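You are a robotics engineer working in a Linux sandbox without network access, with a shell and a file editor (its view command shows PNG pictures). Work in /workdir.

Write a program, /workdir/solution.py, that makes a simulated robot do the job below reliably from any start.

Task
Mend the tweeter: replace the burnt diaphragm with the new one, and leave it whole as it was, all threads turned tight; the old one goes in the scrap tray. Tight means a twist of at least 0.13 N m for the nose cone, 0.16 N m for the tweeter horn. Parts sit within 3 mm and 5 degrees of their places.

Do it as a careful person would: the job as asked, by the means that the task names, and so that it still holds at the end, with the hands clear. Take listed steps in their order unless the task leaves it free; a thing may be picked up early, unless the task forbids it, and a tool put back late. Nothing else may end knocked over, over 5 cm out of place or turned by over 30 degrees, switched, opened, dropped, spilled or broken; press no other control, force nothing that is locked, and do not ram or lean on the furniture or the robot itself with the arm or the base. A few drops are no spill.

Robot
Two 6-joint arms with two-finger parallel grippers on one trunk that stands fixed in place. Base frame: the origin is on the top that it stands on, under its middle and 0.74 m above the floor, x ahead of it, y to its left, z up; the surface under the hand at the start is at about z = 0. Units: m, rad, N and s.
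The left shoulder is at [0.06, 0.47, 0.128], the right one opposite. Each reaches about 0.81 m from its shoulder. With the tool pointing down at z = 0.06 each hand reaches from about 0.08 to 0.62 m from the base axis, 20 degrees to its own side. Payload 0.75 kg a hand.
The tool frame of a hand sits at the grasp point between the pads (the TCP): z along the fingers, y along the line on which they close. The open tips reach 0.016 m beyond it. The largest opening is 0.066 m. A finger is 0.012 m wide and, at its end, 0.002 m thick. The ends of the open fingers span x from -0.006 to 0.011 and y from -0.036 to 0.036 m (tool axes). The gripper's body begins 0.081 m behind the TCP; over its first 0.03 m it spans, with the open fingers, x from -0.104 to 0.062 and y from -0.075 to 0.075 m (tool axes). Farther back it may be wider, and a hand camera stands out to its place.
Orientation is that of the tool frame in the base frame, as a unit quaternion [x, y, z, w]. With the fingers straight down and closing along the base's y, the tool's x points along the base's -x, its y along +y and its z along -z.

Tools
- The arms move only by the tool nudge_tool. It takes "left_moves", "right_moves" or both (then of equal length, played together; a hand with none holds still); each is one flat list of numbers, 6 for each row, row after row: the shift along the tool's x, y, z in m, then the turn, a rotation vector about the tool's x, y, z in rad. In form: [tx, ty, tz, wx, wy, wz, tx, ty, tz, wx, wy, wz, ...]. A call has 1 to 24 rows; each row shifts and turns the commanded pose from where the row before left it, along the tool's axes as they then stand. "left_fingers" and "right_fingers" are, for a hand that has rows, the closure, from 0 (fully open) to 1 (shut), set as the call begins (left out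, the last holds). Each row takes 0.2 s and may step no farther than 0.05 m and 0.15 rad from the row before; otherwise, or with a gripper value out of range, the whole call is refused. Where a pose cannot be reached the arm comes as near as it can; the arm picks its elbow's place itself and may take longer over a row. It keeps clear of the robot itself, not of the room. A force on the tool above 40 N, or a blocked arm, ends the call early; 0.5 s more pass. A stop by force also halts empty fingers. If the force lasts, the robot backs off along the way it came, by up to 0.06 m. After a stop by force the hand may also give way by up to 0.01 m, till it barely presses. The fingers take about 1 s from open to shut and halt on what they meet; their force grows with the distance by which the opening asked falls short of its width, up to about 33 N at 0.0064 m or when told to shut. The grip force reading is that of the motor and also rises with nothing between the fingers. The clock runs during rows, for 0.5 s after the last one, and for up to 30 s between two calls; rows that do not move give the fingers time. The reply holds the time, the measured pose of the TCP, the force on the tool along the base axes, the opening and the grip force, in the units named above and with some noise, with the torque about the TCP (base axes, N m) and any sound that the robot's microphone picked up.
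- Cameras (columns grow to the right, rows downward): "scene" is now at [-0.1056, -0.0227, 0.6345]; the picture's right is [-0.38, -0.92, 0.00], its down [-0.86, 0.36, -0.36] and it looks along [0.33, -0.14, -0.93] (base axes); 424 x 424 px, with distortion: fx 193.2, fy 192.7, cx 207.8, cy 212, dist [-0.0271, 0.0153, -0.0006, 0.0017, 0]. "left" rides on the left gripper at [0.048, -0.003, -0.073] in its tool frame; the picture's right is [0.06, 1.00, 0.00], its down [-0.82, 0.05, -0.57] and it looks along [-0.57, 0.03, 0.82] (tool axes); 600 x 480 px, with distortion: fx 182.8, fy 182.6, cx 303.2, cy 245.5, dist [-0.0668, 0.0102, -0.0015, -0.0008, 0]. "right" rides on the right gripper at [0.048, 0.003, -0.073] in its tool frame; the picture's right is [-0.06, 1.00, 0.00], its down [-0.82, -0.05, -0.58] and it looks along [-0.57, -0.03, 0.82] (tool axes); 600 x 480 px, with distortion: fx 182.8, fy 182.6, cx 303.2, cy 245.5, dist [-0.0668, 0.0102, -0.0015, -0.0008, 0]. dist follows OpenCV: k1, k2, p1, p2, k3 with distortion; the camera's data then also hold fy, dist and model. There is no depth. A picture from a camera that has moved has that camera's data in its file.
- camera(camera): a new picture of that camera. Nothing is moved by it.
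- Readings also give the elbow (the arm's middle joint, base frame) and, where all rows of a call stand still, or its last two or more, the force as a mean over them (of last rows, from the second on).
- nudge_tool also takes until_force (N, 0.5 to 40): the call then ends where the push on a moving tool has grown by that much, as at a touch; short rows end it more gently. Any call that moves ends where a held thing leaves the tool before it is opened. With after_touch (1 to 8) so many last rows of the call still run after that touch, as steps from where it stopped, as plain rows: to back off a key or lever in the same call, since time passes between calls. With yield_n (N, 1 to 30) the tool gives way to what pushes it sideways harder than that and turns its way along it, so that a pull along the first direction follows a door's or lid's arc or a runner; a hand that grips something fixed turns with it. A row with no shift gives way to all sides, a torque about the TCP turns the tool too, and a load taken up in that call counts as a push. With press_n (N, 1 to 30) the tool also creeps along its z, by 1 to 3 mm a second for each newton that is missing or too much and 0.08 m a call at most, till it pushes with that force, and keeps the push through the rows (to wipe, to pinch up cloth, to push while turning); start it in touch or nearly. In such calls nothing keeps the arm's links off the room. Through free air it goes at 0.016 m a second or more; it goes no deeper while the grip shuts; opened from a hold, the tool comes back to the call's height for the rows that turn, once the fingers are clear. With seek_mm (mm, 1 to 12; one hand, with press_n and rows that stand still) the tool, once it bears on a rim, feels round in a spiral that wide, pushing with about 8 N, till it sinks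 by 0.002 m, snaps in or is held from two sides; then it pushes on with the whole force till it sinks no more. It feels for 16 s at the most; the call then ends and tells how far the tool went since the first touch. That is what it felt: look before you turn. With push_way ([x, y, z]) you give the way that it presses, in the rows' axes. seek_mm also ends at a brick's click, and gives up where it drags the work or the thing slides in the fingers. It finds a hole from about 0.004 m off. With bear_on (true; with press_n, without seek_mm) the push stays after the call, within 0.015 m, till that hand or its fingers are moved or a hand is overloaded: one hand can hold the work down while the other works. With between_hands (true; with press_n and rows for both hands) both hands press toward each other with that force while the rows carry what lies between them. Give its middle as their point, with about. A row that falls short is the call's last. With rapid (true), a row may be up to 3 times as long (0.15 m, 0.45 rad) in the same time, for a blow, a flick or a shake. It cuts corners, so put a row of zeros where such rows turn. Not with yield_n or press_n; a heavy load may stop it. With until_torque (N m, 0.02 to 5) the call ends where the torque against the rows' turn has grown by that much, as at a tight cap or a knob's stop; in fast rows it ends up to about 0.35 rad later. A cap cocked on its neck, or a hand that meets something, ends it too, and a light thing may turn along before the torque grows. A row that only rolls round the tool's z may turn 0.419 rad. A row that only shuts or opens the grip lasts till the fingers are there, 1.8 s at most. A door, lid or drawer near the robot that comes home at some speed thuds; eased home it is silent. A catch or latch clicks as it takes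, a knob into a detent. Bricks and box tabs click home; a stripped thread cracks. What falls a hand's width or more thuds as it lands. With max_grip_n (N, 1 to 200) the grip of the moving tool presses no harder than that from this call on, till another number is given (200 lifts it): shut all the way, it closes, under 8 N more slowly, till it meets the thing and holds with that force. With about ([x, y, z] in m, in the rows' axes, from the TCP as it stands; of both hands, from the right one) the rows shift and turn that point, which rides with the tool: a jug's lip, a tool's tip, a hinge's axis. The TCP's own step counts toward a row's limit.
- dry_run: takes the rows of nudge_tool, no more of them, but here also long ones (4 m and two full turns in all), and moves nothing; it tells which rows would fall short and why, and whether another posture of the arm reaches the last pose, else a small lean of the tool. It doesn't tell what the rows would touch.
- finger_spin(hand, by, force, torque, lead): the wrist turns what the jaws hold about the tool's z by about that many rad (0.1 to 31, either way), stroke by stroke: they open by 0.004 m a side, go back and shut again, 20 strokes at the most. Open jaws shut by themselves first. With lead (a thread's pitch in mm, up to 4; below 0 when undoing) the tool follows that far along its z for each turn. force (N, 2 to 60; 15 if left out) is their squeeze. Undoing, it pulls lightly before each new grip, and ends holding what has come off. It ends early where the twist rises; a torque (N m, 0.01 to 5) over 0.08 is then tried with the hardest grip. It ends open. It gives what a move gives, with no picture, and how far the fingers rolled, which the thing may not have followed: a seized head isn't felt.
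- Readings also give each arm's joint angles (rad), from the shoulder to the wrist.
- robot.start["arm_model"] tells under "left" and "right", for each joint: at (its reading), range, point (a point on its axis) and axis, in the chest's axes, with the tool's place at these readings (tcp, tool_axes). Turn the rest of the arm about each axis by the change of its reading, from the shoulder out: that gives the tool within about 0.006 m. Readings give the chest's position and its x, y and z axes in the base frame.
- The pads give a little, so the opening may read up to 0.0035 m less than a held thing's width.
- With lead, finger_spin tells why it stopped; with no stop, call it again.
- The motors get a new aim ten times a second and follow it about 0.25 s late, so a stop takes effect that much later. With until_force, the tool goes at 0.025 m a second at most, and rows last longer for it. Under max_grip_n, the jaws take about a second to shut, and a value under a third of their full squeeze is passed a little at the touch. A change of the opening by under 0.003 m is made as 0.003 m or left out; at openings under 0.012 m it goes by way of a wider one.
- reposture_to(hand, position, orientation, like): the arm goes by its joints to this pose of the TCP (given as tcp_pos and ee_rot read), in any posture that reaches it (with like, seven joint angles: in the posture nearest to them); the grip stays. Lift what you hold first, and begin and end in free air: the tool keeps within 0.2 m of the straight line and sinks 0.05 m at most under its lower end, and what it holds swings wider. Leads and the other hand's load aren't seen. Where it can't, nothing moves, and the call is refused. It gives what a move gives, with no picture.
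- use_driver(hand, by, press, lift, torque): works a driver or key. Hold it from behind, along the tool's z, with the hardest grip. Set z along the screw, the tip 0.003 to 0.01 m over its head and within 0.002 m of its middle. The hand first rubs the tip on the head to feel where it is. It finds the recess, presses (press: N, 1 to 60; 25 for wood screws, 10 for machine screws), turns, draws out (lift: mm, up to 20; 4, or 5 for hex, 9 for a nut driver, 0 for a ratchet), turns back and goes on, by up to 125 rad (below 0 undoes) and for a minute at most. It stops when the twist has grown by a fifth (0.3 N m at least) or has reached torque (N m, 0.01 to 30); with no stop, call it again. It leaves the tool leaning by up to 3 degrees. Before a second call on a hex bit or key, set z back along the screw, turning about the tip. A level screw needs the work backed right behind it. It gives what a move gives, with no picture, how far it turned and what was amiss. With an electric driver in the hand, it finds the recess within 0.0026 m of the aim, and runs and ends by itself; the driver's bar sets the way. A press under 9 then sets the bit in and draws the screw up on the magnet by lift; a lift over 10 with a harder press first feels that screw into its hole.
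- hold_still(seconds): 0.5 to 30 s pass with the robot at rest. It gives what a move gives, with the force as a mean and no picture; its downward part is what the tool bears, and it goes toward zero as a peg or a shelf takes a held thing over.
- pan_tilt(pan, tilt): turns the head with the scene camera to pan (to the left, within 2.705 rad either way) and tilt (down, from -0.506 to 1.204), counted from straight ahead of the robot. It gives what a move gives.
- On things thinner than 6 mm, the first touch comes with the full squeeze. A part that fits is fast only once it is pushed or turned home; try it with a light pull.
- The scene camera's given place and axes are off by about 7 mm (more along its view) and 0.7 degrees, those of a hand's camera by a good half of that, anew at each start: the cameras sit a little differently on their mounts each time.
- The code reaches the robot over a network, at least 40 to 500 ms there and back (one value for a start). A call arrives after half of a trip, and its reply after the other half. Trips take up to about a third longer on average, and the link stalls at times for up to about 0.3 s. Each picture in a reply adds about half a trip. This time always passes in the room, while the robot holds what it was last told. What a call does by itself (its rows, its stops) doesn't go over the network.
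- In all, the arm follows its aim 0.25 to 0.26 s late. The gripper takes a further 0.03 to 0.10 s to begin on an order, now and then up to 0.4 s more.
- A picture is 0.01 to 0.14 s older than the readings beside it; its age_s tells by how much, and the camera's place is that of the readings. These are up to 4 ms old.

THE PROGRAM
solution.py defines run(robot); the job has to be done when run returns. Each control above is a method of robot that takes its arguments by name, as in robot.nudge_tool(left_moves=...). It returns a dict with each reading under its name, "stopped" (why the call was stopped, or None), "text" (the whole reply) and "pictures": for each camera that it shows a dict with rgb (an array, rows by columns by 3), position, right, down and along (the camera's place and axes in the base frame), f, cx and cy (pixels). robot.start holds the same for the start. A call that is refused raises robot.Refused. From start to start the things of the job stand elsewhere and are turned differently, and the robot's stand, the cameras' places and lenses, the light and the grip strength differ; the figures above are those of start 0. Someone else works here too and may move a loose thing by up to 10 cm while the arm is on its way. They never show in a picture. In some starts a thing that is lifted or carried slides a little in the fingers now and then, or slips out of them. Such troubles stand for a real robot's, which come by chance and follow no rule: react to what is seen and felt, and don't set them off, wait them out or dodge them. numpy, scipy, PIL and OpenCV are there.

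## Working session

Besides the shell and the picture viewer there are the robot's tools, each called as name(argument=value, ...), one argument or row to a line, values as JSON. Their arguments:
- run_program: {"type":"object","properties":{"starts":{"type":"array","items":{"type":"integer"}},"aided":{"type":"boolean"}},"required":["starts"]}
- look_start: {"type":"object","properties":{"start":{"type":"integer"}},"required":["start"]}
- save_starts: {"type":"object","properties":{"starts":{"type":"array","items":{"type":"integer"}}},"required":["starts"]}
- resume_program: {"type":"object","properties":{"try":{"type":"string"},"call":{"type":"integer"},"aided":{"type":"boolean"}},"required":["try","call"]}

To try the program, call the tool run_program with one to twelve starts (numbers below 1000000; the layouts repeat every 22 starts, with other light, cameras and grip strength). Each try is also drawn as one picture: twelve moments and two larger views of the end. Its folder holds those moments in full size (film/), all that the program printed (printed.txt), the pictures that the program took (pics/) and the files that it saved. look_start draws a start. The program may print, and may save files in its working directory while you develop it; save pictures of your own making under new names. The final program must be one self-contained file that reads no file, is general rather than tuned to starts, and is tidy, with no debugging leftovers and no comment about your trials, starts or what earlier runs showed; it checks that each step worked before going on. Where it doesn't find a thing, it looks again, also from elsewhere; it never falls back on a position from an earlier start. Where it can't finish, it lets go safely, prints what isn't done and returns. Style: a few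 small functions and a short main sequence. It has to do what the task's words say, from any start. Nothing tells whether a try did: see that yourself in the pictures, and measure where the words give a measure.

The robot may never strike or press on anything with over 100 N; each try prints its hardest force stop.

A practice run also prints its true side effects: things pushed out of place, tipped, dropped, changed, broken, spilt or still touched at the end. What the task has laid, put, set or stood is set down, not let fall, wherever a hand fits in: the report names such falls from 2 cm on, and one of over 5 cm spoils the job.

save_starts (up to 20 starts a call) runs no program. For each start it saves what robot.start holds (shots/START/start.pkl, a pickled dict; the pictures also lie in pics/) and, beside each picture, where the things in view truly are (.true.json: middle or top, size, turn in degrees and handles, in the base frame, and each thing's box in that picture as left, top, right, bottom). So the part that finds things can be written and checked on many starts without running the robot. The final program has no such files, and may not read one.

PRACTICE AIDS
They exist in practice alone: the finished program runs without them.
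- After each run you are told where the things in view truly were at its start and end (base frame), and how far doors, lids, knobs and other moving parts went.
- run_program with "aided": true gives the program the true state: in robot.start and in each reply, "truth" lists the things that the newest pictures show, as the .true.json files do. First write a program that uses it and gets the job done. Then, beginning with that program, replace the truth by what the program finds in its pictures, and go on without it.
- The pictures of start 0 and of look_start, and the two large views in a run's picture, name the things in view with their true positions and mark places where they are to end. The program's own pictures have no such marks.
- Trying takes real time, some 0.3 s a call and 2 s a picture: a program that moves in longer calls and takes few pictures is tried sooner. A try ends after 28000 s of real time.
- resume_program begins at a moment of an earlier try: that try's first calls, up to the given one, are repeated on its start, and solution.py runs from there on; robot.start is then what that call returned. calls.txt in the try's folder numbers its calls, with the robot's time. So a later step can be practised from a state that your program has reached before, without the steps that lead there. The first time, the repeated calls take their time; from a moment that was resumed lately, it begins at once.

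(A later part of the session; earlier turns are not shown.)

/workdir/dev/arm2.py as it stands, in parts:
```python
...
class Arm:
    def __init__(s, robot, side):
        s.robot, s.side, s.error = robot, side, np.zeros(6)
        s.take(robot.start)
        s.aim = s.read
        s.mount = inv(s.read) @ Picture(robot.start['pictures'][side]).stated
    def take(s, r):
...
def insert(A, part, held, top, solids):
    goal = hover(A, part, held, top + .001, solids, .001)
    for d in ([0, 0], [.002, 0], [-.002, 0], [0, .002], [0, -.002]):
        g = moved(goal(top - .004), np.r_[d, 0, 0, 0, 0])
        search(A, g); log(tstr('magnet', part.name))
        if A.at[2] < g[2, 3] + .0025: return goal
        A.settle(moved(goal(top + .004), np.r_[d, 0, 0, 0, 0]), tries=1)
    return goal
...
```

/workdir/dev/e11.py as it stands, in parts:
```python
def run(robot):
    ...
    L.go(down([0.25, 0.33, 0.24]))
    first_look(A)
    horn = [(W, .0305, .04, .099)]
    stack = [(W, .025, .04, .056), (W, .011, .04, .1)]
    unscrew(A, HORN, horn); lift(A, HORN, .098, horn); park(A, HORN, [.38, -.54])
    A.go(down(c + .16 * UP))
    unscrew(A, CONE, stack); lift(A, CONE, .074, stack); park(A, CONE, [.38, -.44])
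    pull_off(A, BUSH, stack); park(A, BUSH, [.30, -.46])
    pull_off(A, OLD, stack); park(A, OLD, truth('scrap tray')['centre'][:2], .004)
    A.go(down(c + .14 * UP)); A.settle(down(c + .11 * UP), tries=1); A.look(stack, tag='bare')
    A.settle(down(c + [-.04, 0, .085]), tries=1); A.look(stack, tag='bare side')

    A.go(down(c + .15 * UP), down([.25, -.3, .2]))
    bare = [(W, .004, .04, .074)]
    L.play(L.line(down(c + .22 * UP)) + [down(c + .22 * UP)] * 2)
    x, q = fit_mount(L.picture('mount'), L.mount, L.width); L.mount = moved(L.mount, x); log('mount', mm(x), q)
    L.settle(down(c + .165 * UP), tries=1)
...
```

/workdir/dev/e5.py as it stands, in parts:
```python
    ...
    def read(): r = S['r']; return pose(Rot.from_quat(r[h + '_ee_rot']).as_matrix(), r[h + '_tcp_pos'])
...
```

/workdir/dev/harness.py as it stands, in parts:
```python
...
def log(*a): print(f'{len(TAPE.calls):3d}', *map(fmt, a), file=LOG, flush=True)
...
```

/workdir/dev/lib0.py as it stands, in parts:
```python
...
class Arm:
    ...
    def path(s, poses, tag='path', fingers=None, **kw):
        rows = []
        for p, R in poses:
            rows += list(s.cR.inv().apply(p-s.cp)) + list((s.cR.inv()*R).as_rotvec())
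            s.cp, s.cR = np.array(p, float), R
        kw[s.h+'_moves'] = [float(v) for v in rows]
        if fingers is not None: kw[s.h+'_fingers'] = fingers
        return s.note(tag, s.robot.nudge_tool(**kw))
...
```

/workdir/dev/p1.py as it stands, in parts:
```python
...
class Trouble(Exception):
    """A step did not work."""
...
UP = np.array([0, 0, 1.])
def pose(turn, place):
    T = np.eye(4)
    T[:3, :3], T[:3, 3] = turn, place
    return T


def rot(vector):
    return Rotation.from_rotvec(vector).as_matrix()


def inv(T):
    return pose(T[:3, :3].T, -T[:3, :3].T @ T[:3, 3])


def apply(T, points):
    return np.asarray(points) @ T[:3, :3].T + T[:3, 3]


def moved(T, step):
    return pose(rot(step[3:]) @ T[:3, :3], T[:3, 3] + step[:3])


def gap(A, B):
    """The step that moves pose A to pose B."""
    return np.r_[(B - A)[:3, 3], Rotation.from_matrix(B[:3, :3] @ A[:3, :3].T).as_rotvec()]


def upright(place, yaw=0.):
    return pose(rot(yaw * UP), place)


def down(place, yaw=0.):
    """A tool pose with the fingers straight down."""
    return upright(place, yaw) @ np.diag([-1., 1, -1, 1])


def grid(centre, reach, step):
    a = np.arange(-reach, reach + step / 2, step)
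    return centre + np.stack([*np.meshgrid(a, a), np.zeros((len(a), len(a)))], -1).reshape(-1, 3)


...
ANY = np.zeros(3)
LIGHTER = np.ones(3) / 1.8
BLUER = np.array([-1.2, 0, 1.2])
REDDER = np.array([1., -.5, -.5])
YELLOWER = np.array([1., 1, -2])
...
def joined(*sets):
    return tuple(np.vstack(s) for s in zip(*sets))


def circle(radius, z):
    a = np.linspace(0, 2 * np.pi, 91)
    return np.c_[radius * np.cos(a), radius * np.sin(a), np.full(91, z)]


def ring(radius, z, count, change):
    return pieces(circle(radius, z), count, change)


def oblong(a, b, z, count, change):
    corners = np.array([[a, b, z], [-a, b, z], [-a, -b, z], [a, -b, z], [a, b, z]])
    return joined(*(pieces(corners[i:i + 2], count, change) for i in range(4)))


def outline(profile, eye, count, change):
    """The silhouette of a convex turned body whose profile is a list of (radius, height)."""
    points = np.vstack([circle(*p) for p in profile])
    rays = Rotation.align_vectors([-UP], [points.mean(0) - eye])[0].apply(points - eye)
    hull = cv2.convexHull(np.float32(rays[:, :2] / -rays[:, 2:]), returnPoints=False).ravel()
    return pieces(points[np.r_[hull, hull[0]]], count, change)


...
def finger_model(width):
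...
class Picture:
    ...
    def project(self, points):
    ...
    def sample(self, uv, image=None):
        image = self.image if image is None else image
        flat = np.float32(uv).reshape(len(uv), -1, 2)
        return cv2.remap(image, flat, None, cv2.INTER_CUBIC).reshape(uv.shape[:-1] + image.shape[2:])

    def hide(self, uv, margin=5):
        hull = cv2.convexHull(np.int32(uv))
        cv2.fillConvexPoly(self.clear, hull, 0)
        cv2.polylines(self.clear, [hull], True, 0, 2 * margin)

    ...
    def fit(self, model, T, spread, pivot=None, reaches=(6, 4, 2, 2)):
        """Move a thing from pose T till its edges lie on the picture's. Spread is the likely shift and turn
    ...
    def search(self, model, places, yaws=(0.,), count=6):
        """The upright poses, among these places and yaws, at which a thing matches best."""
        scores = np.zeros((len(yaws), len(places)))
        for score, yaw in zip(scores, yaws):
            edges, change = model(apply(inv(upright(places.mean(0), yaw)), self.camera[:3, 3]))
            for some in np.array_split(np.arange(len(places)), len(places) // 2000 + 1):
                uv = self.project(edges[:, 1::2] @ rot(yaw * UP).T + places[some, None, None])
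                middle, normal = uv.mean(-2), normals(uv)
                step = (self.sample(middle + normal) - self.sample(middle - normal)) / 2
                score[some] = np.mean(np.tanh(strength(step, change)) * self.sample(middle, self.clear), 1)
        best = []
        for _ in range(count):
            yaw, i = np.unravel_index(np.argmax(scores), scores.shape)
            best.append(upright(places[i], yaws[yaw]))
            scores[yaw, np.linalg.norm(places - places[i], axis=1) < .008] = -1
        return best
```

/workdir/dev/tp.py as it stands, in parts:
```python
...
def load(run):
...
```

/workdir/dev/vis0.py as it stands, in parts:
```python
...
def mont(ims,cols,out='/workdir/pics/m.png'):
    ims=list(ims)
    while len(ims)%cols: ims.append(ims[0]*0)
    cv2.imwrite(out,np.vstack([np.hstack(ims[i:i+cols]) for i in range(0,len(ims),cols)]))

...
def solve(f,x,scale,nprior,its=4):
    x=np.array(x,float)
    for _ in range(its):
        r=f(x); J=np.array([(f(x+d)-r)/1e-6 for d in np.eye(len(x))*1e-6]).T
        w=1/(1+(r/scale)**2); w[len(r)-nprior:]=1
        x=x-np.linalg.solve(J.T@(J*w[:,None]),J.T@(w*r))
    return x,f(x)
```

View /workdir/pics/m.png

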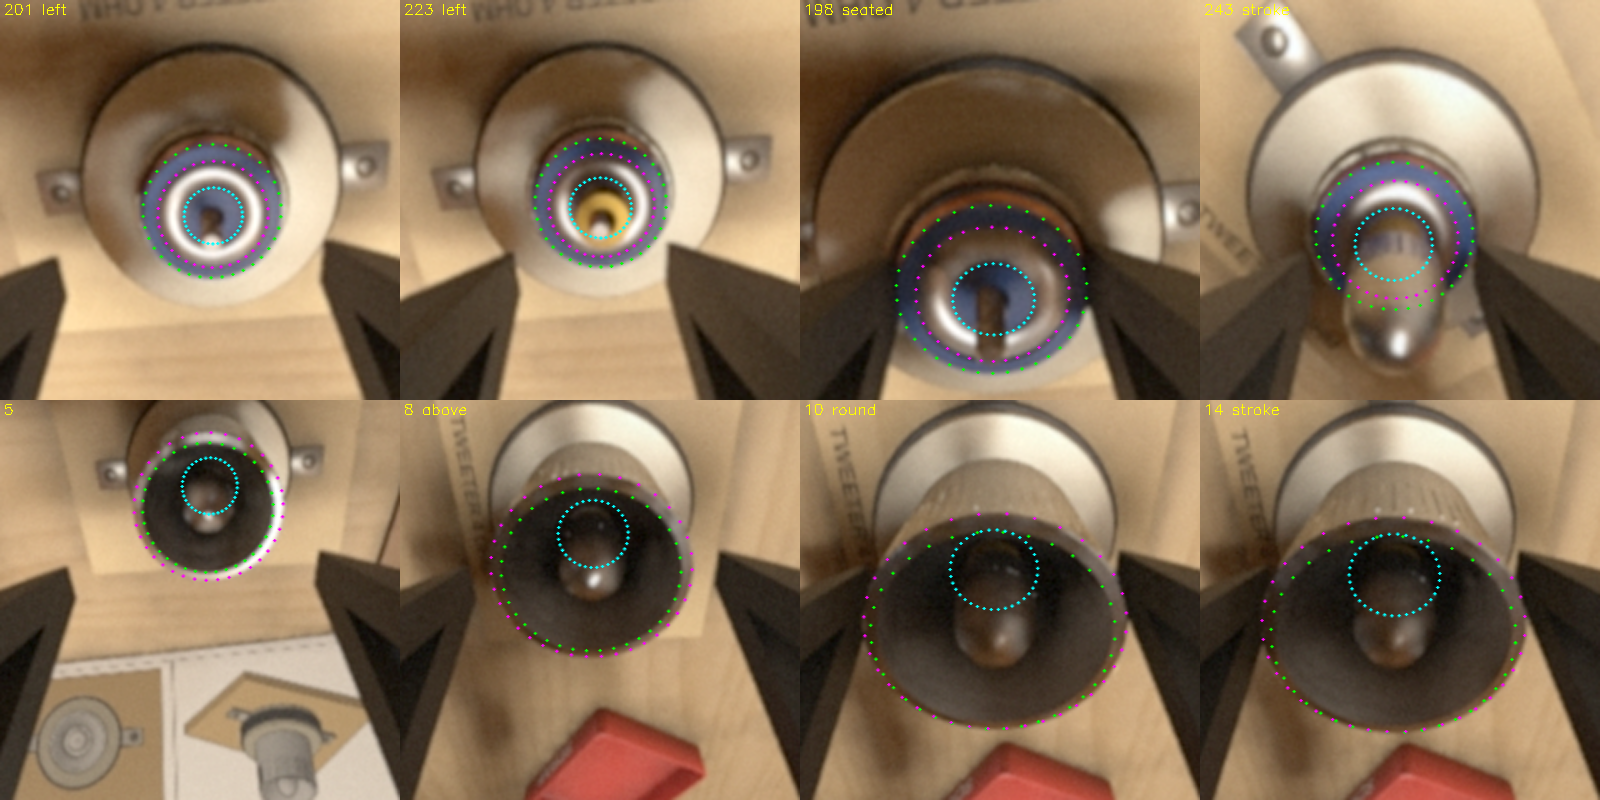

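```bash
cd /workdir; cat > dev/p2.py <<'E'

# ---- The parts

def horn_model(eye):
    return joined(ring(.0275, .054, 28, ANY), ring(.0244, .054, 20, LIGHTER), ring(.0125, .017, 12, ANY))


def cone_model(eye):
    return outline([(.01, 0), (.01, .017), (.0094, .021), (.0078, .0255), (.0053, .029), (.0025, .0312)], eye, 24, ANY)


def bush_model(eye):
    return outline([(.008, 0), (.008, .011)], eye, 20, -YELLOWER)


def burnt_model(eye):
    return outline([(.02, 0), (.02, .014)], eye, 32, LIGHTER)


def new_model(eye):
    return joined(ring(.0196, .0135, 24, -BLUER), ring(.01565, .0144, 24, BLUER), ring(.0083, .0142, 16, -BLUER))


# seat: height of its foot on the tweeter; hold: the TCP's height over its foot; squeeze: grip force;
# pitch, strokes, twist: its thread, how many strokes of the wrist undo it, and what counts as tight.
Part = namedtuple('Part', 'name model radius height seat hold squeeze pitch strokes twist', defaults=(0, 0, 0))
HORN = Part('horn', horn_model, .028, .054, .04, .042, 200, .0015, 4, .16)
CONE = Part('nose cone', cone_model, .01, .032, .066, .0175, 200, .001, 5, .13)
BUSH = Part('bush', bush_model, .008, .011, .055, .0185, 200)
BURNT = Part('burnt diaphragm', burnt_model, .02, .015, .04, .022, 25)
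NEW = Part('new diaphragm', new_model, .02, .015, .04, .022, 25)

BOARD_TOP, COLLAR_TOP, STUD_TOP, CONE_TOP, TRAY_FLOOR = .0155, .046, .074, .098, .004
TRAVEL = .13
ROLL = 2.85
YAWS = np.arange(18) * np.pi / 18


def best(fits):
    return max(fits, key=lambda fit: fit[1])


def heading(T):
    return np.arctan2(-T[0, 1], T[1, 1])


def flat(place, z=0.):
    return np.r_[place[:2], z]


# ---- An arm

class Arm:
    """An arm, with what its camera has told it: how it hangs, where the tweeter is and how a part sits in the hand."""

    def __init__(self, robot, side):
        self.robot, self.side = robot, side
        self.joints = robot.start['arm_model'][side]
        self.shoulder = flat(self.joints['point'][0])
        self.sag, self.lean = 0., np.zeros(3)
        self.tweeter = self.part = self.grasp = None
        self.take(robot.start)
        self.aim = self.read
        self.mount = inv(self.read) @ Picture(robot.start['pictures'][side]).camera

    def take(self, reply):
        self.read = pose(Rotation.from_quat(reply[self.side + '_ee_rot']).as_matrix(), reply[self.side + '_tcp_pos'])
        self.width, self.angles = reply[self.side + '_gripper_width'], reply[self.side + '_joint angles']
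        self.stopped = reply['stopped']
        if self.stopped:
            self.aim = self.read

    def swing(self, place):
        x, y, _ = place - self.shoulder
        return rot(np.arctan2(y, x) * UP)

    def error(self, T):
        """The step from a pose as the motors read it to the true one."""
        return np.r_[self.sag * UP, self.swing(T[:3, 3]) @ self.lean]

    @property
    def tool(self):
        return moved(self.read, self.error(self.read))

    @property
    def at(self):
        return self.tool[:3, 3]

    @property
    def foot(self):
        """Where the foot of the held part is, or the TCP of an empty hand."""
        return (self.tool @ self.grasp)[:3, 3] if self.part else self.at

    def over(self, z):
        return flat(self.tweeter[:3, 3], z)

    def facing(self, place):
        """A yaw that turns the hand's long side away from the trunk or the arm's base, whichever is nearer."""
        x, y, _ = min(flat(place), flat(place) - self.shoulder, key=np.linalg.norm)
        return np.arctan2(y, x)

    def goal(self, place, yaw=None):
        """The tool pose, pointing down, that brings the foot to this place."""
        T = down(place, heading(self.tool) if yaw is None else yaw)
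        return T @ upright(-self.grasp[:3, 3]) if self.part else T

    def play(self, poses, opening=None, **options):
        if opening is not None:
            options[self.side + '_fingers'] = float(np.clip(1 - opening / .066, 0, 1))
        for first in range(0, len(poses), 24):
            rows = []
            for T in poses[first:first + 24]:
                rows += gap(np.eye(4), inv(self.aim) @ T).tolist()
                self.aim = T
            self.take(self.robot.nudge_tool(**{self.side + '_moves': rows}, **options))
            if self.stopped and 'torque' in self.stopped:
                return
            if self.stopped:
                raise Trouble(self.stopped)

    def line(self, *goals):
        poses = [self.aim]
        for goal in goals:
            start = poses[-1]
            step = gap(start, moved(goal, -self.error(goal)))
            count = int(max(np.linalg.norm(step[:3]) / .03, np.linalg.norm(step[3:]) / .14)) + 1
            poses += [moved(start, step * (i + 1) / count) for i in range(count)]
        return poses[1:]

    def travel(self, place, opening=None):
        """Go up, across and down to a place that has room for the arm to sag."""
        z, yaw = max(place[2], TRAVEL), self.facing(place)
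        way = [self.goal(flat(self.foot, z)), self.goal(flat(place, z), yaw), self.goal(place, yaw)]
        self.play(self.line(*way), opening)
        self.settle(place, tries=1)

    def settle(self, place, within=.0008, tries=3):
        """Shake the joints out of their friction at a place, and count what remains as part of the command."""
        for _ in range(tries):
            poses = self.line(self.goal(place))
            shake = [.0005 * (12 - k) * np.r_[np.cos(a), np.sin(a), .7 * np.cos(a + 2.3), 0, 0, 0]
                     for k, a in enumerate(np.arange(12) * np.pi / 2)]
            self.play(poses + [moved(poses[-1], step) for step in shake] + poses[-1:])
            self.aim = self.read
            if np.linalg.norm((self.foot - place) * [1, 1, .6]) < within and np.linalg.norm(self.tool[:2, 2]) < .012:
                break

    def jacobian(self):
        T, axes, points = np.eye(4), [], []
        for j in (0, 1, 3, 4, 5, 6):
            axes.append(T[:3, :3] @ self.joints['axis'][j])
            points.append(apply(T, self.joints['point'][j]))
            turn = rot(axes[-1] * (self.angles[j] - self.joints['at'][j]))
            T = pose(turn, points[-1] - turn @ points[-1]) @ T
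        return np.hstack([np.cross(axes, apply(T, self.joints['tcp']) - points), axes]).T

    def glide(self, place):
        """A short, straight move: each joint is first led by as much as its friction holds it back."""
        J, step = self.jacobian(), gap(self.tool, self.goal(place))
        turn, lead = np.linalg.solve(J, step), np.linalg.solve(J, gap(self.read, self.aim))
        needed = np.sign(turn) * np.maximum([.004, .009, .006, .002, .002, 0], lead * np.sign(turn))
        start = moved(self.read, J @ (lead + np.minimum(abs(turn) / .003, 1) * (needed - lead)))
        count = int(np.linalg.norm(step[:3]) / .004) + 1
        self.play([moved(start, step * i / count) for i in range(count + 1)])

    def stir(self, place, radius=.007):
        """Press toward a place in shrinking circles, so that a hole finds its pin."""
        end = self.line(self.goal(place))[-1]
        steps = [np.r_[radius * (1 - k / 30) * np.r_[np.cos(a), np.sin(a)], .003 * np.cos(a * 5 / 3), 0, 0, 0]
                 for k, a in enumerate(np.arange(21) * .4 * np.pi)]
        self.play([moved(end, step) for step in steps] + [end])

    def roll(self, to, pitch=0., step=.4, **options):
        """Turn the last joint to an angle, following a thread of this pitch."""
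        by = to - self.angles[6]
        angles = np.linspace(0, by, int(abs(by) / step) + 2)[1:]
        self.play([self.aim @ upright(pitch * a / (2 * np.pi) * UP, a) for a in angles], **options)

    def grip(self, part, foot):
        """Shut the fingers on a part that stands at this place. Tells whether they hold it."""
        self.play([self.aim], 0, max_grip_n=part.squeeze)
        if not -.005 < self.width - 2 * part.radius < .002:
            return False
        self.part, self.grasp = part, inv(self.tool) @ upright(foot)
        self.grasp[1, 3] = 0
        return True

    def open(self, part):
        self.part = None
        self.play([self.aim] * 4, 2 * part.radius + .016)

    def picture(self, fingers=False):
        pic = Picture(self.robot.camera(camera=self.side)['pictures'][self.side])
        pic.camera = self.tool @ self.mount
        for uv in [] if fingers else np.split(pic.project(apply(self.tool, finger_model(self.width)[0][:, 2])), 2):
            pic.hide(np.vstack([uv, 9 * uv[0] - 8 * uv[5], 9 * uv[-1] - 8 * uv[9]]))
        return pic

    def fit_mount(self):
        """Find how the camera sits on the hand from the outline of the fingers."""
        pic, tool = self.picture(fingers=True), self.tool
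        pivot = pose(tool[:3, :3], pic.camera[:3, 3])
        seen, share = best(pic.fit(lambda eye: finger_model(self.width), tool @ upright([x, 0, z]), [.008] * 3 + [.006] * 3,
                                   pivot, (12, 6, 3, 2, 2)) for x in (-.005, 0, .005) for z in (-.005, 0, .005))
        if share > .6:
            self.mount = inv(seen) @ pic.camera
        return share > .6

    def look(self, reach=0.):
        """Measure the hand against the tweeter, and the held part against the hand. Tells whether that worked."""
        pic = self.picture()
        if self.part:
            seen, share = pic.fit(self.part.model, self.tool @ self.grasp, [.001, .0005, .003] + [.02] * 3, self.tool)
            body = np.vstack([circle(self.part.radius, z) for z in (0, self.part.height)])
            pic.hide(pic.project(apply(self.tool @ self.grasp, body)))
        if reach:
            guesses = pic.search(tweeter_model, grid(self.over(0), reach, .004), YAWS, 12)
            seen, share = best(pic.fit(tweeter_model, T, [.02] * 3 + [.1] * 3, self.tool, (10, 6, 4, 3, 2, 2)) for T in guesses)
        else:
            seen, share = pic.fit(tweeter_model, self.tweeter, [.002] * 3 + [.012] * 3, self.tool)
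        if share < .45:
            return False
        hand = inv(seen) @ self.tool
        self.tweeter = upright(flat(self.at), heading(self.read) - heading(hand)) @ upright(-flat(hand[:3, 3]))
        error = gap(self.read, self.tweeter @ hand)
        self.sag, self.lean = error[2], self.swing(self.at).T @ error[3:]
        return True

E
cat > dev/p3.py <<'E'

# ---- Finding things

def scene_pictures(robot):
    """Pictures from the head, each from another direction."""
    for pan, tilt in (-.25, 1.15), (.3, 1.1), (-.7, 1.):
        robot.pan_tilt(pan=pan, tilt=tilt)
        yield Picture(robot.camera(camera='scene')['pictures']['scene'])


def spot_from_head(robot, name, model, z=0., yaws=(0.,), enough=.5):
    """Roughly where a thing stands in front of the robot."""
    for pic in scene_pictures(robot):
        guesses = pic.search(model, grid([.2, 0, z], .45, .004), yaws)
        T, share = best(pic.fit(model, T, [.004, .004, .001, .01, .01, .2], reaches=(2, 2)) for T in guesses)
        if share > enough:
            return T[:3, 3]
    raise Trouble(f'the {name} is not to be seen')


def free_spots(robot, arm, count):
    """Places on the bare table top, well clear of everything and of each other, nearest to the tweeter first."""
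    places = grid(arm.shoulder, .55, .005)
    side = int(np.sqrt(len(places)))
    reach = np.linalg.norm(places - arm.shoulder, axis=1)
    way = np.linalg.norm(places - arm.over(0), axis=1)
    for pic in scene_pictures(robot):
        uv = pic.project(places).reshape(side, side, 2)
        colour = np.log(pic.sample(uv).clip(1))
        looks = np.dstack([np.diff(colour), colour.mean(-1) / 6])
        usual = np.median(looks.reshape(-1, 3)[(places[:, 0] > 0) & (way < .45) & (reach < .5)], 0)
        bare = (np.linalg.norm(looks - usual, axis=-1) < .05) & (pic.sample(uv, pic.clear) > 0)
        room = .005 * cv2.distanceTransform(cv2.medianBlur(np.uint8(bare), 3), cv2.DIST_L2, 5).ravel()
        good, spots = (room > .075) & (reach > .24) & (reach < .5) & (way > .2), []
        while good.any() and len(spots) < count:
            spots.append(places[good][np.argmin(way[good])])
            good &= np.linalg.norm(places - spots[-1], axis=1) > .09
        if len(spots) == count:
            return spots
    raise Trouble('there is no room to lay the parts down')


def find_tweeter(arm, place):
    """Bring the hand over the tweeter, which is near this place, and measure both."""
    arm.tweeter, mounted = upright(flat(place)), False
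    for aside in [0, 0, 0], [.03, .04, 0], [.03, -.04, .03]:
        arm.travel(arm.over(.19) + aside, .066)
        mounted = mounted or arm.fit_mount()
        if mounted and (arm.look(.06) or arm.look(.14)):
            arm.settle(arm.over(.16), tries=1)
            if arm.look():
                return
    raise Trouble('the tweeter is not to be seen')


def see_part(pic, part, near, reach):
    """The pose of a loose part near this place, or None."""
    spread = [.006, .006, .005, .2, .2, .001] if part is NEW else [.004, .004, .001, .01, .01, .001]
    guesses = pic.search(part.model, grid(near, reach, .002), count=4)
    T, share = best(pic.fit(part.model, T, spread, T @ upright(part.height * UP), (4, 3, 2, 2)) for T in guesses)
    return T if share > .3 else None


# ---- Steps

def clear_of(part):
    """The height that the part's foot must keep over the tweeter."""
    return CONE_TOP if part is HORN else STUD_TOP


def grip_on_tweeter(arm, part, rise=0.):
    """With the open fingers round a part of the tweeter, centre them and shut them."""
    for _ in range(3):
        arm.look()
        place = arm.over(part.seat + rise + part.hold)
        if np.linalg.norm(arm.at - place) > .0015:
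            arm.settle(place, .0012, 2)
        if arm.grip(part, arm.over(part.seat + rise)):
            return
        arm.open(part)
    raise Trouble(f'the fingers do not get hold of the {part.name}')


def comes_up(arm):
    """Whether the held part follows a light pull; if not, the hand gives in again."""
    arm.look()
    aim, z = arm.aim, arm.foot[2]
    arm.glide(arm.over(z + .008))
    arm.look()
    if arm.foot[2] > z + .004:
        return True
    arm.play([aim])
    return False


def unscrew(arm, part):
    for stroke in range(1, 3 * part.strokes):
        arm.roll(-ROLL, part.pitch)
        if stroke >= part.strokes and comes_up(arm):
            return
        arm.open(part)
        arm.roll(ROLL)
        grip_on_tweeter(arm, part, min(stroke, part.strokes - .7) * part.pitch * ROLL / np.pi)
    raise Trouble(f'the {part.name} does not come off')


def take_off(arm, part):
    """Take the top part off the tweeter and hold it clear."""
    arm.travel(arm.over(max(part.seat + part.height + .045, TRAVEL)), 2 * part.radius + .016)
    if part.pitch:
        arm.roll(ROLL)
    arm.look()
    arm.settle(arm.over(max(part.seat + part.height, STUD_TOP) + .024))
    arm.look()
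    arm.glide(arm.over(part.seat + part.hold))
    grip_on_tweeter(arm, part)
    if part.pitch:
        unscrew(arm, part)
    for _ in range(8):
        if arm.foot[2] > clear_of(part) + .008:
            arm.look()
            if part.pitch:
                arm.roll(0)
            return
        arm.glide(arm.over(arm.foot[2] + .012))
    raise Trouble(f'the {part.name} sticks')


def set_down(arm, place):
    """Stand the held part at a place and leave it. Gives where it stands."""
    part = arm.part
    arm.settle(place + .012 * UP, .0015, 2)
    arm.glide(place - .004 * UP)
    foot = arm.foot
    arm.picture()
    arm.open(part)
    arm.glide(flat(arm.at, foot[2] + part.height + .03))
    arm.picture()
    return foot


def pick_up(arm, part, place):
    """Take a loose part that stands at this place or has been moved a little way from it."""
    for aside in [0, 0], [0, 0], [-.04, .06], [-.04, -.06]:
        arm.travel(place + np.r_[aside, part.height + .07], 2 * part.radius + .016)
        pic = arm.picture()
        T = see_part(pic, part, place, .012 if part is not NEW else .04)
        T = see_part(pic, part, place, .14) if T is None else T
        if T is None:
            continue
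        place = apply(T, part.height / 2 * UP) - part.height / 2 * UP
        arm.settle(place + (part.height + .026) * UP)
        T = see_part(arm.picture(), part, place, .008)
        if T is None:
            continue
        place = apply(T, part.height / 2 * UP) - part.height / 2 * UP
        arm.glide(place + part.hold * UP)
        if np.linalg.norm(arm.at - place - part.hold * UP) > .0015:
            arm.settle(place + part.hold * UP, .0012, 2)
        if arm.grip(part, place):
            arm.picture()
            arm.glide(arm.foot + .02 * UP)
            return
        arm.open(part)
    raise Trouble(f'the {part.name} could not be picked up')


def scrap(robot, arm):
    """Lay the held part in the middle of the tray."""
    place = spot_from_head(robot, 'scrap tray', tray_model, yaws=YAWS[::2])
    for aside in [0, 0, 0], [.05, 0, 0], [0, .05, .03]:
        arm.travel(flat(place, .1) + aside)
        pic = arm.picture()
        guesses = pic.search(tray_model, grid(flat(place), .12, .005), YAWS)
        T, share = best(pic.fit(tray_model, T, [.01, .01, .003, .03, .03, .2]) for T in guesses)
        if share > .4:
            arm.travel(flat(T[:3, 3], .06))
            return set_down(arm, flat(T[:3, 3], TRAY_FLOOR))
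    raise Trouble('the scrap tray is not to be seen')


def hand_over(robot, giver, taker):
    """Fetch the new diaphragm to the corner of the tweeter's board that both arms reach best."""
    find_tweeter(giver, taker.over(0))
    pick_up(giver, NEW, spot_from_head(robot, NEW.name, new_model, .008, enough=.3))
    corners = np.array([[x, y, BOARD_TOP] for x in (-.058, .058) for y in (-.041, .041)])
    corner = min(apply(taker.tweeter, corners), key=lambda p: (
        np.linalg.norm(p[:2]) < .11, max(np.linalg.norm(p - arm.shoulder) for arm in (giver, taker))))
    same = np.argmin(np.linalg.norm(apply(giver.tweeter, corners) - corner, axis=1))
    giver.travel(apply(giver.tweeter, corners[same]) + .05 * UP)
    giver.look()
    set_down(giver, apply(giver.tweeter, corners[same]))
    return corner


def enter(arm, part):
    """Get the held part's bore over the stud or the collar."""
    rim = COLLAR_TOP if part is HORN else STUD_TOP
    arm.settle(arm.over(clear_of(part) + .014), tries=1)
    arm.look()
    arm.settle(arm.over(clear_of(part) + .005))
    arm.look()
    if part is HORN:
        arm.glide(arm.over(.075))
        arm.glide(arm.over(rim + .005))
        arm.look()
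    for aside in [0, 0, 0], [.002, 0, 0], [-.002, 0, 0], [0, .002, 0], [0, -.002, 0]:
        arm.stir(arm.over(rim - .004) + aside)
        arm.look()
        if arm.foot[2] < rim - .0015 or part is HORN:
            return
        arm.settle(arm.over(rim + .004), tries=1)
        arm.look()
    raise Trouble(f'the {part.name} does not go on')


def slide_home(arm, part):
    for _ in range(5):
        if arm.foot[2] > part.seat + .008:
            arm.glide(flat(arm.foot, max(part.seat + .003, arm.foot[2] - .014)))
    arm.stir(flat(arm.foot, part.seat - .003), .005)
    arm.look()
    if arm.foot[2] > part.seat + .004:
        raise Trouble(f'the {part.name} does not go home')


def screw_home(arm, part):
    """Run the part down its thread, then twist it well past what counts as tight."""
    rise, seated = (part.strokes - .7) * part.pitch * ROLL / np.pi, False
    for _ in range(3 * part.strokes + 4):
        start = arm.angles[6]
        if seated:
            arm.roll(start + (.45 if part is HORN else .9), step=.05, until_torque=part.twist + .06)
            if arm.stopped:
                return
        else:
            arm.roll(ROLL, part.pitch, until_torque=.1)
            seated = bool(arm.stopped)
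        rise = 0 if seated else max(0, rise - (arm.angles[6] - start) * part.pitch / (2 * np.pi))
        arm.open(part)
        arm.roll(arm.angles[0] if seated else -ROLL)
        grip_on_tweeter(arm, part, rise)
    raise Trouble(f'the {part.name} does not get tight')


def put_on(arm, part):
    """Put the held part on the tweeter and make it fast."""
    arm.travel(arm.over(clear_of(part) + .03))
    if part.pitch:
        arm.roll(-ROLL)
    enter(arm, part)
    if part.pitch:
        screw_home(arm, part)
    else:
        slide_home(arm, part)
    arm.open(part)
    arm.glide(arm.over(max(part.seat + part.height, STUD_TOP) + .03))
    arm.look()


def rest(arm):
    arm.travel(arm.shoulder * [0, .9, 0] + [.3, 0, .26], .066)


def run(robot):
    left, right = Arm(robot, 'left'), Arm(robot, 'right')
    rest(left)
    rest(right)
    right.tweeter = upright(flat(spot_from_head(robot, 'tweeter', horn_model, HORN.seat)))
    places = dict(zip((HORN, CONE, BUSH), free_spots(robot, right, 3)))
    find_tweeter(right, right.over(0))
    for part in HORN, CONE, BUSH:
        take_off(right, part)
        right.travel(places[part] + .04 * UP)
        places[part] = set_down(right, places[part])
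    take_off(right, BURNT)
    scrap(robot, right)
    rest(right)
    places[NEW] = hand_over(robot, left, right)
    rest(left)
    for part in NEW, BUSH, CONE, HORN:
        pick_up(right, part, places[part])
        put_on(right, part)
    rest(right)
E
cat > dev/s1.py <<'E'
import sys, pickle, json, glob, time
src=''.join(open('/workdir/dev/'+f).read() for f in ('p1.py','p2.py','p3.py')); exec(src)
sys.path.insert(0,'/workdir/dev')
from vis0 import mont
class R:
    def __init__(s,st): s.start=st
    def pan_tilt(s,**k): pass
    def camera(s,camera): return s.start
ims=[]
for n in map(int,sys.argv[1:]):
    st=pickle.load(open(f'/workdir/shots/{n}/start.pkl','rb')); T={t['name']:t for t in json.load(open(glob.glob(f'/workdir/shots/{n}/pics/*scene.true.json')[0]))['things']}
    pic=Picture(st['pictures']['scene']); out=[n]
    for name,model,z,yaws in (('tweeter magnet',horn_model,.04,(0,)),('new diaphragm',new_model,.008,(0,)),('scrap tray',tray_model,0,YAWS[::2])):
        t0=time.time()
        g=pic.search(model, grid([.2, 0, z], .45, .004), yaws)
        F=[pic.fit(model, G, [.004, .004, .001, .01, .01, .2], reaches=(2, 2)) for G in g]
        d=[np.linalg.norm(f[0][:2,3]-T[name]['centre'][:2]) for f in F]
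        good=[(round(f[1],2),round(e*1000)) for f,e in zip(F,d) if e<.025]; bad=[round(f[1],2) for f,e in zip(F,d) if e>=.025]
        out+=[name[:6],max(good,default=None),max(bad,default=None),round(time.time()-t0,1),'|']
    print(*out)
E
python3 dev/s1.py 0 1 2 3 7 8 10 13 16 17 20 21 | sed 's/np.float64//g'
```

```text
0 tweete ((0.57), 21) 0.68 1.0 | new di ((0.33), 6) 0.22 1.0 | scrap  ((0.8), 3) None 4.6 |
1 tweete ((0.58), 25) 0.73 0.9 | new di ((0.31), 4) 0.25 1.0 | scrap  ((0.75), 8) None 4.6 |
2 tweete ((0.55), 4) 0.69 0.9 | new di ((0.31), 8) 0.24 1.0 | scrap  ((0.73), 7) None 4.7 |
3 tweete ((0.59), 22) 0.73 1.0 | new di ((0.28), 14) None 1.0 | scrap  ((0.81), 16) None 4.6 |
7 tweete ((0.61), 9) 0.62 0.9 | new di ((0.32), 5) 0.26 1.0 | scrap  ((0.59), 11) None 4.5 |
8 tweete ((0.57), 12) 0.62 0.9 | new di ((0.34), 7) 0.22 1.0 | scrap  ((0.55), 9) None 4.4 |
10 tweete ((0.43), 14) 0.72 0.9 | new di ((0.43), 17) 0.23 0.9 | scrap  ((0.82), 15) None 4.3 |
13 tweete ((0.57), 10) 0.66 0.9 | new di ((0.37), 9) 0.23 1.0 | scrap  ((0.54), 15) 0.44 4.7 |
16 tweete ((0.59), 19) 0.78 1.0 | new di ((0.32), 3) None 1.1 | scrap  ((0.8), 8) None 4.7 |
17 tweete ((0.38), 9) 0.69 0.9 | new di ((0.29), 13) 0.16 1.0 | scrap  ((0.85), 17) None 4.5 |
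20 tweete ((0.44), 4) 0.6 0.9 | new di ((0.34), 5) 0.23 1.0 | scrap  ((0.77), 4) None 4.6 |
21 tweete ((0.46), 7) 0.64 0.9 | new di ((0.31), 4) 0.25 1.0 | scrap  ((0.74), 9) 0.45 4.5 |
```

```bash
cd /workdir; python3 - <<'E'
import re
s=open('dev/p1.py').read()
s=s.replace('''def grid(centre, reach, step):
    a = np.arange(-reach, reach + step / 2, step)
    return centre + np.stack([*np.meshgrid(a, a), np.zeros((len(a), len(a)))], -1).reshape(-1, 3)
''','''def grid(centre, reach, step):
    x, y = np.meshgrid(*(np.arange(-r, r + step / 2, step) for r in reach * np.ones(2)))
    return centre + np.c_[x.ravel(), y.ravel(), np.zeros(x.size)]
''')
s=s.replace("            best.append(upright(places[i], yaws[yaw]))\n","            best.append(upright(places[i], yaws[yaw])); self.scores = getattr(self, 'scores', []) + [scores[yaw, i]]\n")
open('dev/p1.py','w').write(s)
E
cat > dev/s1.py <<'E'
import sys, pickle, json, glob, time
src=''.join(open('/workdir/dev/'+f).read() for f in ('p1.py','p2.py','p3.py')); exec(src)
def far_tweeter(eye):
    edges, change = ring(.041, .036, 24, -(LIGHTER + BLUER) / 4)
    near = edges[:, 2, :2] @ eye[:2] > -.004
    return joined(ring(.023, .094, 24, LIGHTER / 6), (edges[near], change[near]))
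def far_new(eye): return ring(.021, .012, 20, -BLUER / 3)
for n in map(int,sys.argv[1:]):
    st=pickle.load(open(f'/workdir/shots/{n}/start.pkl','rb')); T={t['name']:t for t in json.load(open(glob.glob(f'/workdir/shots/{n}/pics/*scene.true.json')[0]))['things']}
    pic=Picture(st['pictures']['scene']); out=[n]
    for name,model,z,yaws in (('tweeter magnet',far_tweeter,0,(0,)),('new diaphragm',far_new,.008,(0,)),('scrap tray',lambda e: oblong(.063, .048, .024, 4, -REDDER/3),0,YAWS[::3])):
        t0=time.time(); pic.scores=[]
        g=pic.search(model, grid([.19, 0, z], [.21,.45], .004), yaws, 40)
        d=[np.linalg.norm(f[:2,3]-T[name]['centre'][:2]) for f in g]
        good=[(round(float(f),2),round(e*1000)) for f,e in zip(pic.scores,d) if e<.03]; bad=[round(float(f),2) for f,e in zip(pic.scores,d) if e>=.03]
        out+=[name[:6],max(good,default=None),max(bad,default=None),round(time.time()-t0,1),'|']
    print(*out)
E
python3 dev/s1.py $(seq 0 23)
```

```text
0 tweete (0.64, 6) 0.21 0.3 | new di (0.39, 5) 0.2 0.2 | scrap  (0.23, 6) 0.13 0.8 |
1 tweete (0.66, 2) 0.22 0.3 | new di (0.34, 4) 0.21 0.2 | scrap  (0.26, 4) 0.12 0.7 |
2 tweete (0.71, 7) 0.17 0.3 | new di (0.37, 10) 0.19 0.2 | scrap  (0.16, 10) 0.1 0.8 |
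3 tweete (0.61, 12) 0.18 0.3 | new di (0.33, 11) 0.2 0.2 | scrap  (0.19, 10) 0.12 0.7 |
4 tweete (0.68, 10) 0.16 0.3 | new di (0.36, 9) 0.18 0.2 | scrap  (0.18, 12) 0.1 0.8 |
5 tweete (0.63, 8) 0.19 0.3 | new di (0.35, 11) 0.2 0.2 | scrap  (0.15, 6) 0.1 0.8 |
6 tweete (0.65, 7) 0.17 0.3 | new di (0.34, 11) 0.19 0.2 | scrap  (0.16, 1) 0.09 0.8 |
7 tweete (0.68, 6) 0.21 0.3 | new di (0.36, 3) 0.21 0.2 | scrap  (0.22, 18) 0.18 0.7 |
8 tweete (0.71, 8) 0.16 0.3 | new di (0.29, 6) 0.18 0.2 | scrap  (0.14, 10) 0.09 0.8 |
9 tweete (0.68, 16) 0.18 0.3 | new di (0.39, 15) 0.21 0.2 | scrap  (0.21, 13) 0.1 0.8 |
10 tweete (0.66, 11) 0.24 0.3 | new di (0.36, 16) 0.21 0.2 | scrap  (0.27, 13) 0.15 0.7 |
11 tweete (0.54, 6) 0.16 0.3 | new di (0.35, 4) 0.2 0.2 | scrap  (0.16, 12) 0.11 0.8 |
12 tweete (0.57, 9) 0.19 0.3 | new di (0.32, 6) 0.2 0.2 | scrap  (0.21, 9) 0.1 0.8 |
13 tweete (0.7, 9) 0.16 0.3 | new di (0.31, 9) 0.18 0.2 | scrap  (0.15, 17) 0.12 0.7 |
14 tweete (0.68, 5) 0.17 0.3 | new di (0.37, 3) 0.2 0.2 | scrap  (0.2, 7) 0.11 0.7 |
15 tweete (0.68, 9) 0.15 0.3 | new di (0.35, 7) 0.19 0.2 | scrap  (0.15, 17) 0.09 0.7 |
16 tweete (0.57, 7) 0.22 0.3 | new di (0.34, 5) 0.14 0.2 | scrap  (0.23, 5) 0.11 0.7 |
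17 tweete (0.55, 10) 0.21 0.3 | new di (0.28, 13) 0.17 0.2 | scrap  (0.22, 17) 0.14 0.7 |
18 tweete (0.7, 17) 0.18 0.3 | new di (0.4, 20) 0.19 0.2 | scrap  (0.16, 21) 0.11 0.7 |
19 tweete (0.64, 12) 0.19 0.3 | new di (0.32, 15) 0.19 0.2 | scrap  (0.18, 13) 0.11 0.7 |
20 tweete (0.68, 5) 0.19 0.3 | new di (0.38, 4) 0.19 0.2 | scrap  (0.15, 2) 0.09 0.7 |
21 tweete (0.65, 7) 0.22 0.3 | new di (0.33, 6) 0.18 0.2 | scrap  (0.17, 12) 0.12 0.7 |
22 tweete (0.61, 9) 0.2 0.3 | new di (0.35, 10) 0.2 0.2 | scrap  (0.24, 15) 0.16 0.7 |
23 tweete (0.57, 10) 0.15 0.3 | new di (0.22, 6) 0.18 0.2 | scrap  (0.2, 12) 0.14 0.7 |
```

```bash
cd /workdir; sed -i 's/step = (self.sample(middle + normal) - self.sample(middle - normal)) \/ 2/step = (self.sample(middle + 2 * normal) - self.sample(middle - 2 * normal)) \/ 3/' dev/p1.py; sed -i 's/ring(.021, .012, 20, -BLUER \/ 3)/ring(.022, .012, 20, -BLUER \/ 3)/; s/ring(.023, .094, 24, LIGHTER \/ 6)/ring(.023, .094, 24, LIGHTER \/ 6)/' dev/s1.py; python3 dev/s1.py 0 2 5 7 8 13 16 17 18 20 23; cat > dev/s2.py <<'E'
import sys, pickle, json, glob, time
src=''.join(open('/workdir/dev/'+f).read() for f in ('p1.py','p2.py','p3.py'))
src=src.replace("        if len(spots) == count:\n","        global DBG; DBG=(pic.sample(uv,pic.data['rgb']),bare,room.reshape(side,side),spots,places)\n        if len(spots) == count:\n"); exec(src)
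sys.path.insert(0,'/workdir/dev')
from vis0 import mont
class R:
    def __init__(s,st): s.start=st
    def pan_tilt(s,**k): pass
    def camera(s,camera): return s.start
ims=[]
for n in map(int,sys.argv[1:]):
    st=pickle.load(open(f'/workdir/shots/{n}/start.pkl','rb')); T={t['name']:t for t in json.load(open(glob.glob(f'/workdir/shots/{n}/pics/*scene.true.json')[0]))['things']}
    r=R(st); a=Arm(r,'right'); a.tweeter=upright(flat(T['tweeter magnet']['centre']))
    try: print(n,np.round(free_spots(r,a,3),2)[:,:2].tolist())
    except Trouble as e: print(n,e)
    im,bare,room,spots,places=DBG; im=im[...,::-1].copy(); im[~bare]=im[~bare]//2+np.uint8([100,0,0])
    for k,s in enumerate(spots): cv2.circle(im,tuple(int(v) for v in (s-places[0])[:2]/.005),3+2*(k==0),(0,255,0),-1)
    im=np.ascontiguousarray(im.transpose(1,0,2)[::-1,::-1][:135,:170]); im=cv2.resize(im,None,fx=1.6,fy=1.6); cv2.putText(im,str(n),(3,14),0,.5,(0,255,255),1); ims.append(im)
mont(ims,6)
E
python3 dev/s2.py $(seq 0 23)
```

```text
0 tweete (0.54, 6) 0.22 0.3 | new di (0.4, 5) 0.23 0.2 | scrap  (0.24, 2) 0.14 0.8 |
2 tweete (0.59, 7) 0.17 0.3 | new di (0.38, 10) 0.22 0.2 | scrap  (0.18, 5) None 0.7 |
5 tweete (0.51, 8) 0.2 0.3 | new di (0.35, 11) 0.22 0.2 | scrap  (0.18, 7) 0.11 0.7 |
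7 tweete (0.57, 10) 0.21 0.3 | new di (0.38, 3) 0.24 0.2 | scrap  (0.23, 19) 0.18 0.7 |
8 tweete (0.59, 8) 0.15 0.3 | new di (0.32, 6) 0.21 0.2 | scrap  (0.15, 7) 0.1 0.7 |
13 tweete (0.58, 9) 0.16 0.3 | new di (0.32, 9) 0.2 0.2 | scrap  (0.16, 17) 0.15 0.7 |
16 tweete (0.48, 7) 0.25 0.3 | new di (0.36, 5) 0.16 0.2 | scrap  (0.22, 5) 0.11 0.7 |
17 tweete (0.45, 14) 0.15 0.3 | new di (0.29, 13) 0.2 0.2 | scrap  (0.22, 13) 0.13 0.7 |
18 tweete (0.56, 21) 0.17 0.3 | new di (0.41, 20) 0.28 0.2 | scrap  (0.19, 22) 0.12 0.7 |
20 tweete (0.58, 5) 0.17 0.3 | new di (0.4, 4) 0.21 0.2 | scrap  (0.17, 6) 0.09 0.7 |
23 tweete (0.52, 10) 0.15 0.3 | new di (0.24, 6) 0.21 0.2 | scrap  (0.21, 12) 0.14 0.7 |
0 there is no room to lay the parts down
1 [[0.04, -0.21], [0.32, -0.32], [0.52, -0.36]]
2 [[0.45, -0.29], [0.47, -0.38], [0.54, -0.31]]
3 [[0.03, -0.21], [0.35, -0.34], [0.52, -0.38]]
4 [[0.04, -0.18], [0.41, -0.38], [0.5, -0.36]]
5 [[0.08, -0.13], [0.07, -0.22], [0.5, -0.36]]
6 there is no room to lay the parts down
7 there is no room to lay the parts down
8 [[0.05, -0.17], [0.46, -0.27], [0.38, -0.35]]
9 there is no room to lay the parts down
10 [[0.03, -0.14], [0.03, -0.23], [0.34, -0.37]]
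11 [[0.4, -0.24], [0.49, -0.26], [0.42, -0.33]]
12 there is no room to lay the parts down
13 there is no room to lay the parts down
14 [[0.02, -0.16], [0.36, -0.35], [0.45, -0.38]]
15 [[0.03, -0.19], [0.41, -0.34], [0.41, -0.43]]
16 [[0.3, -0.31], [0.39, -0.33], [0.48, -0.36]]
17 [[0.38, -0.32], [0.47, -0.32], [0.38, -0.41]]
18 [[0.28, -0.14], [0.36, -0.22], [0.34, -0.31]]
19 [[0.03, -0.15], [0.38, -0.22], [0.47, -0.24]]
20 [[0.36, -0.34], [0.45, -0.29], [0.33, -0.43]]
21 [[0.04, -0.22], [0.31, -0.32], [0.32, -0.41]]
22 there is no room to lay the parts down
23 there is no room to lay the parts down
```

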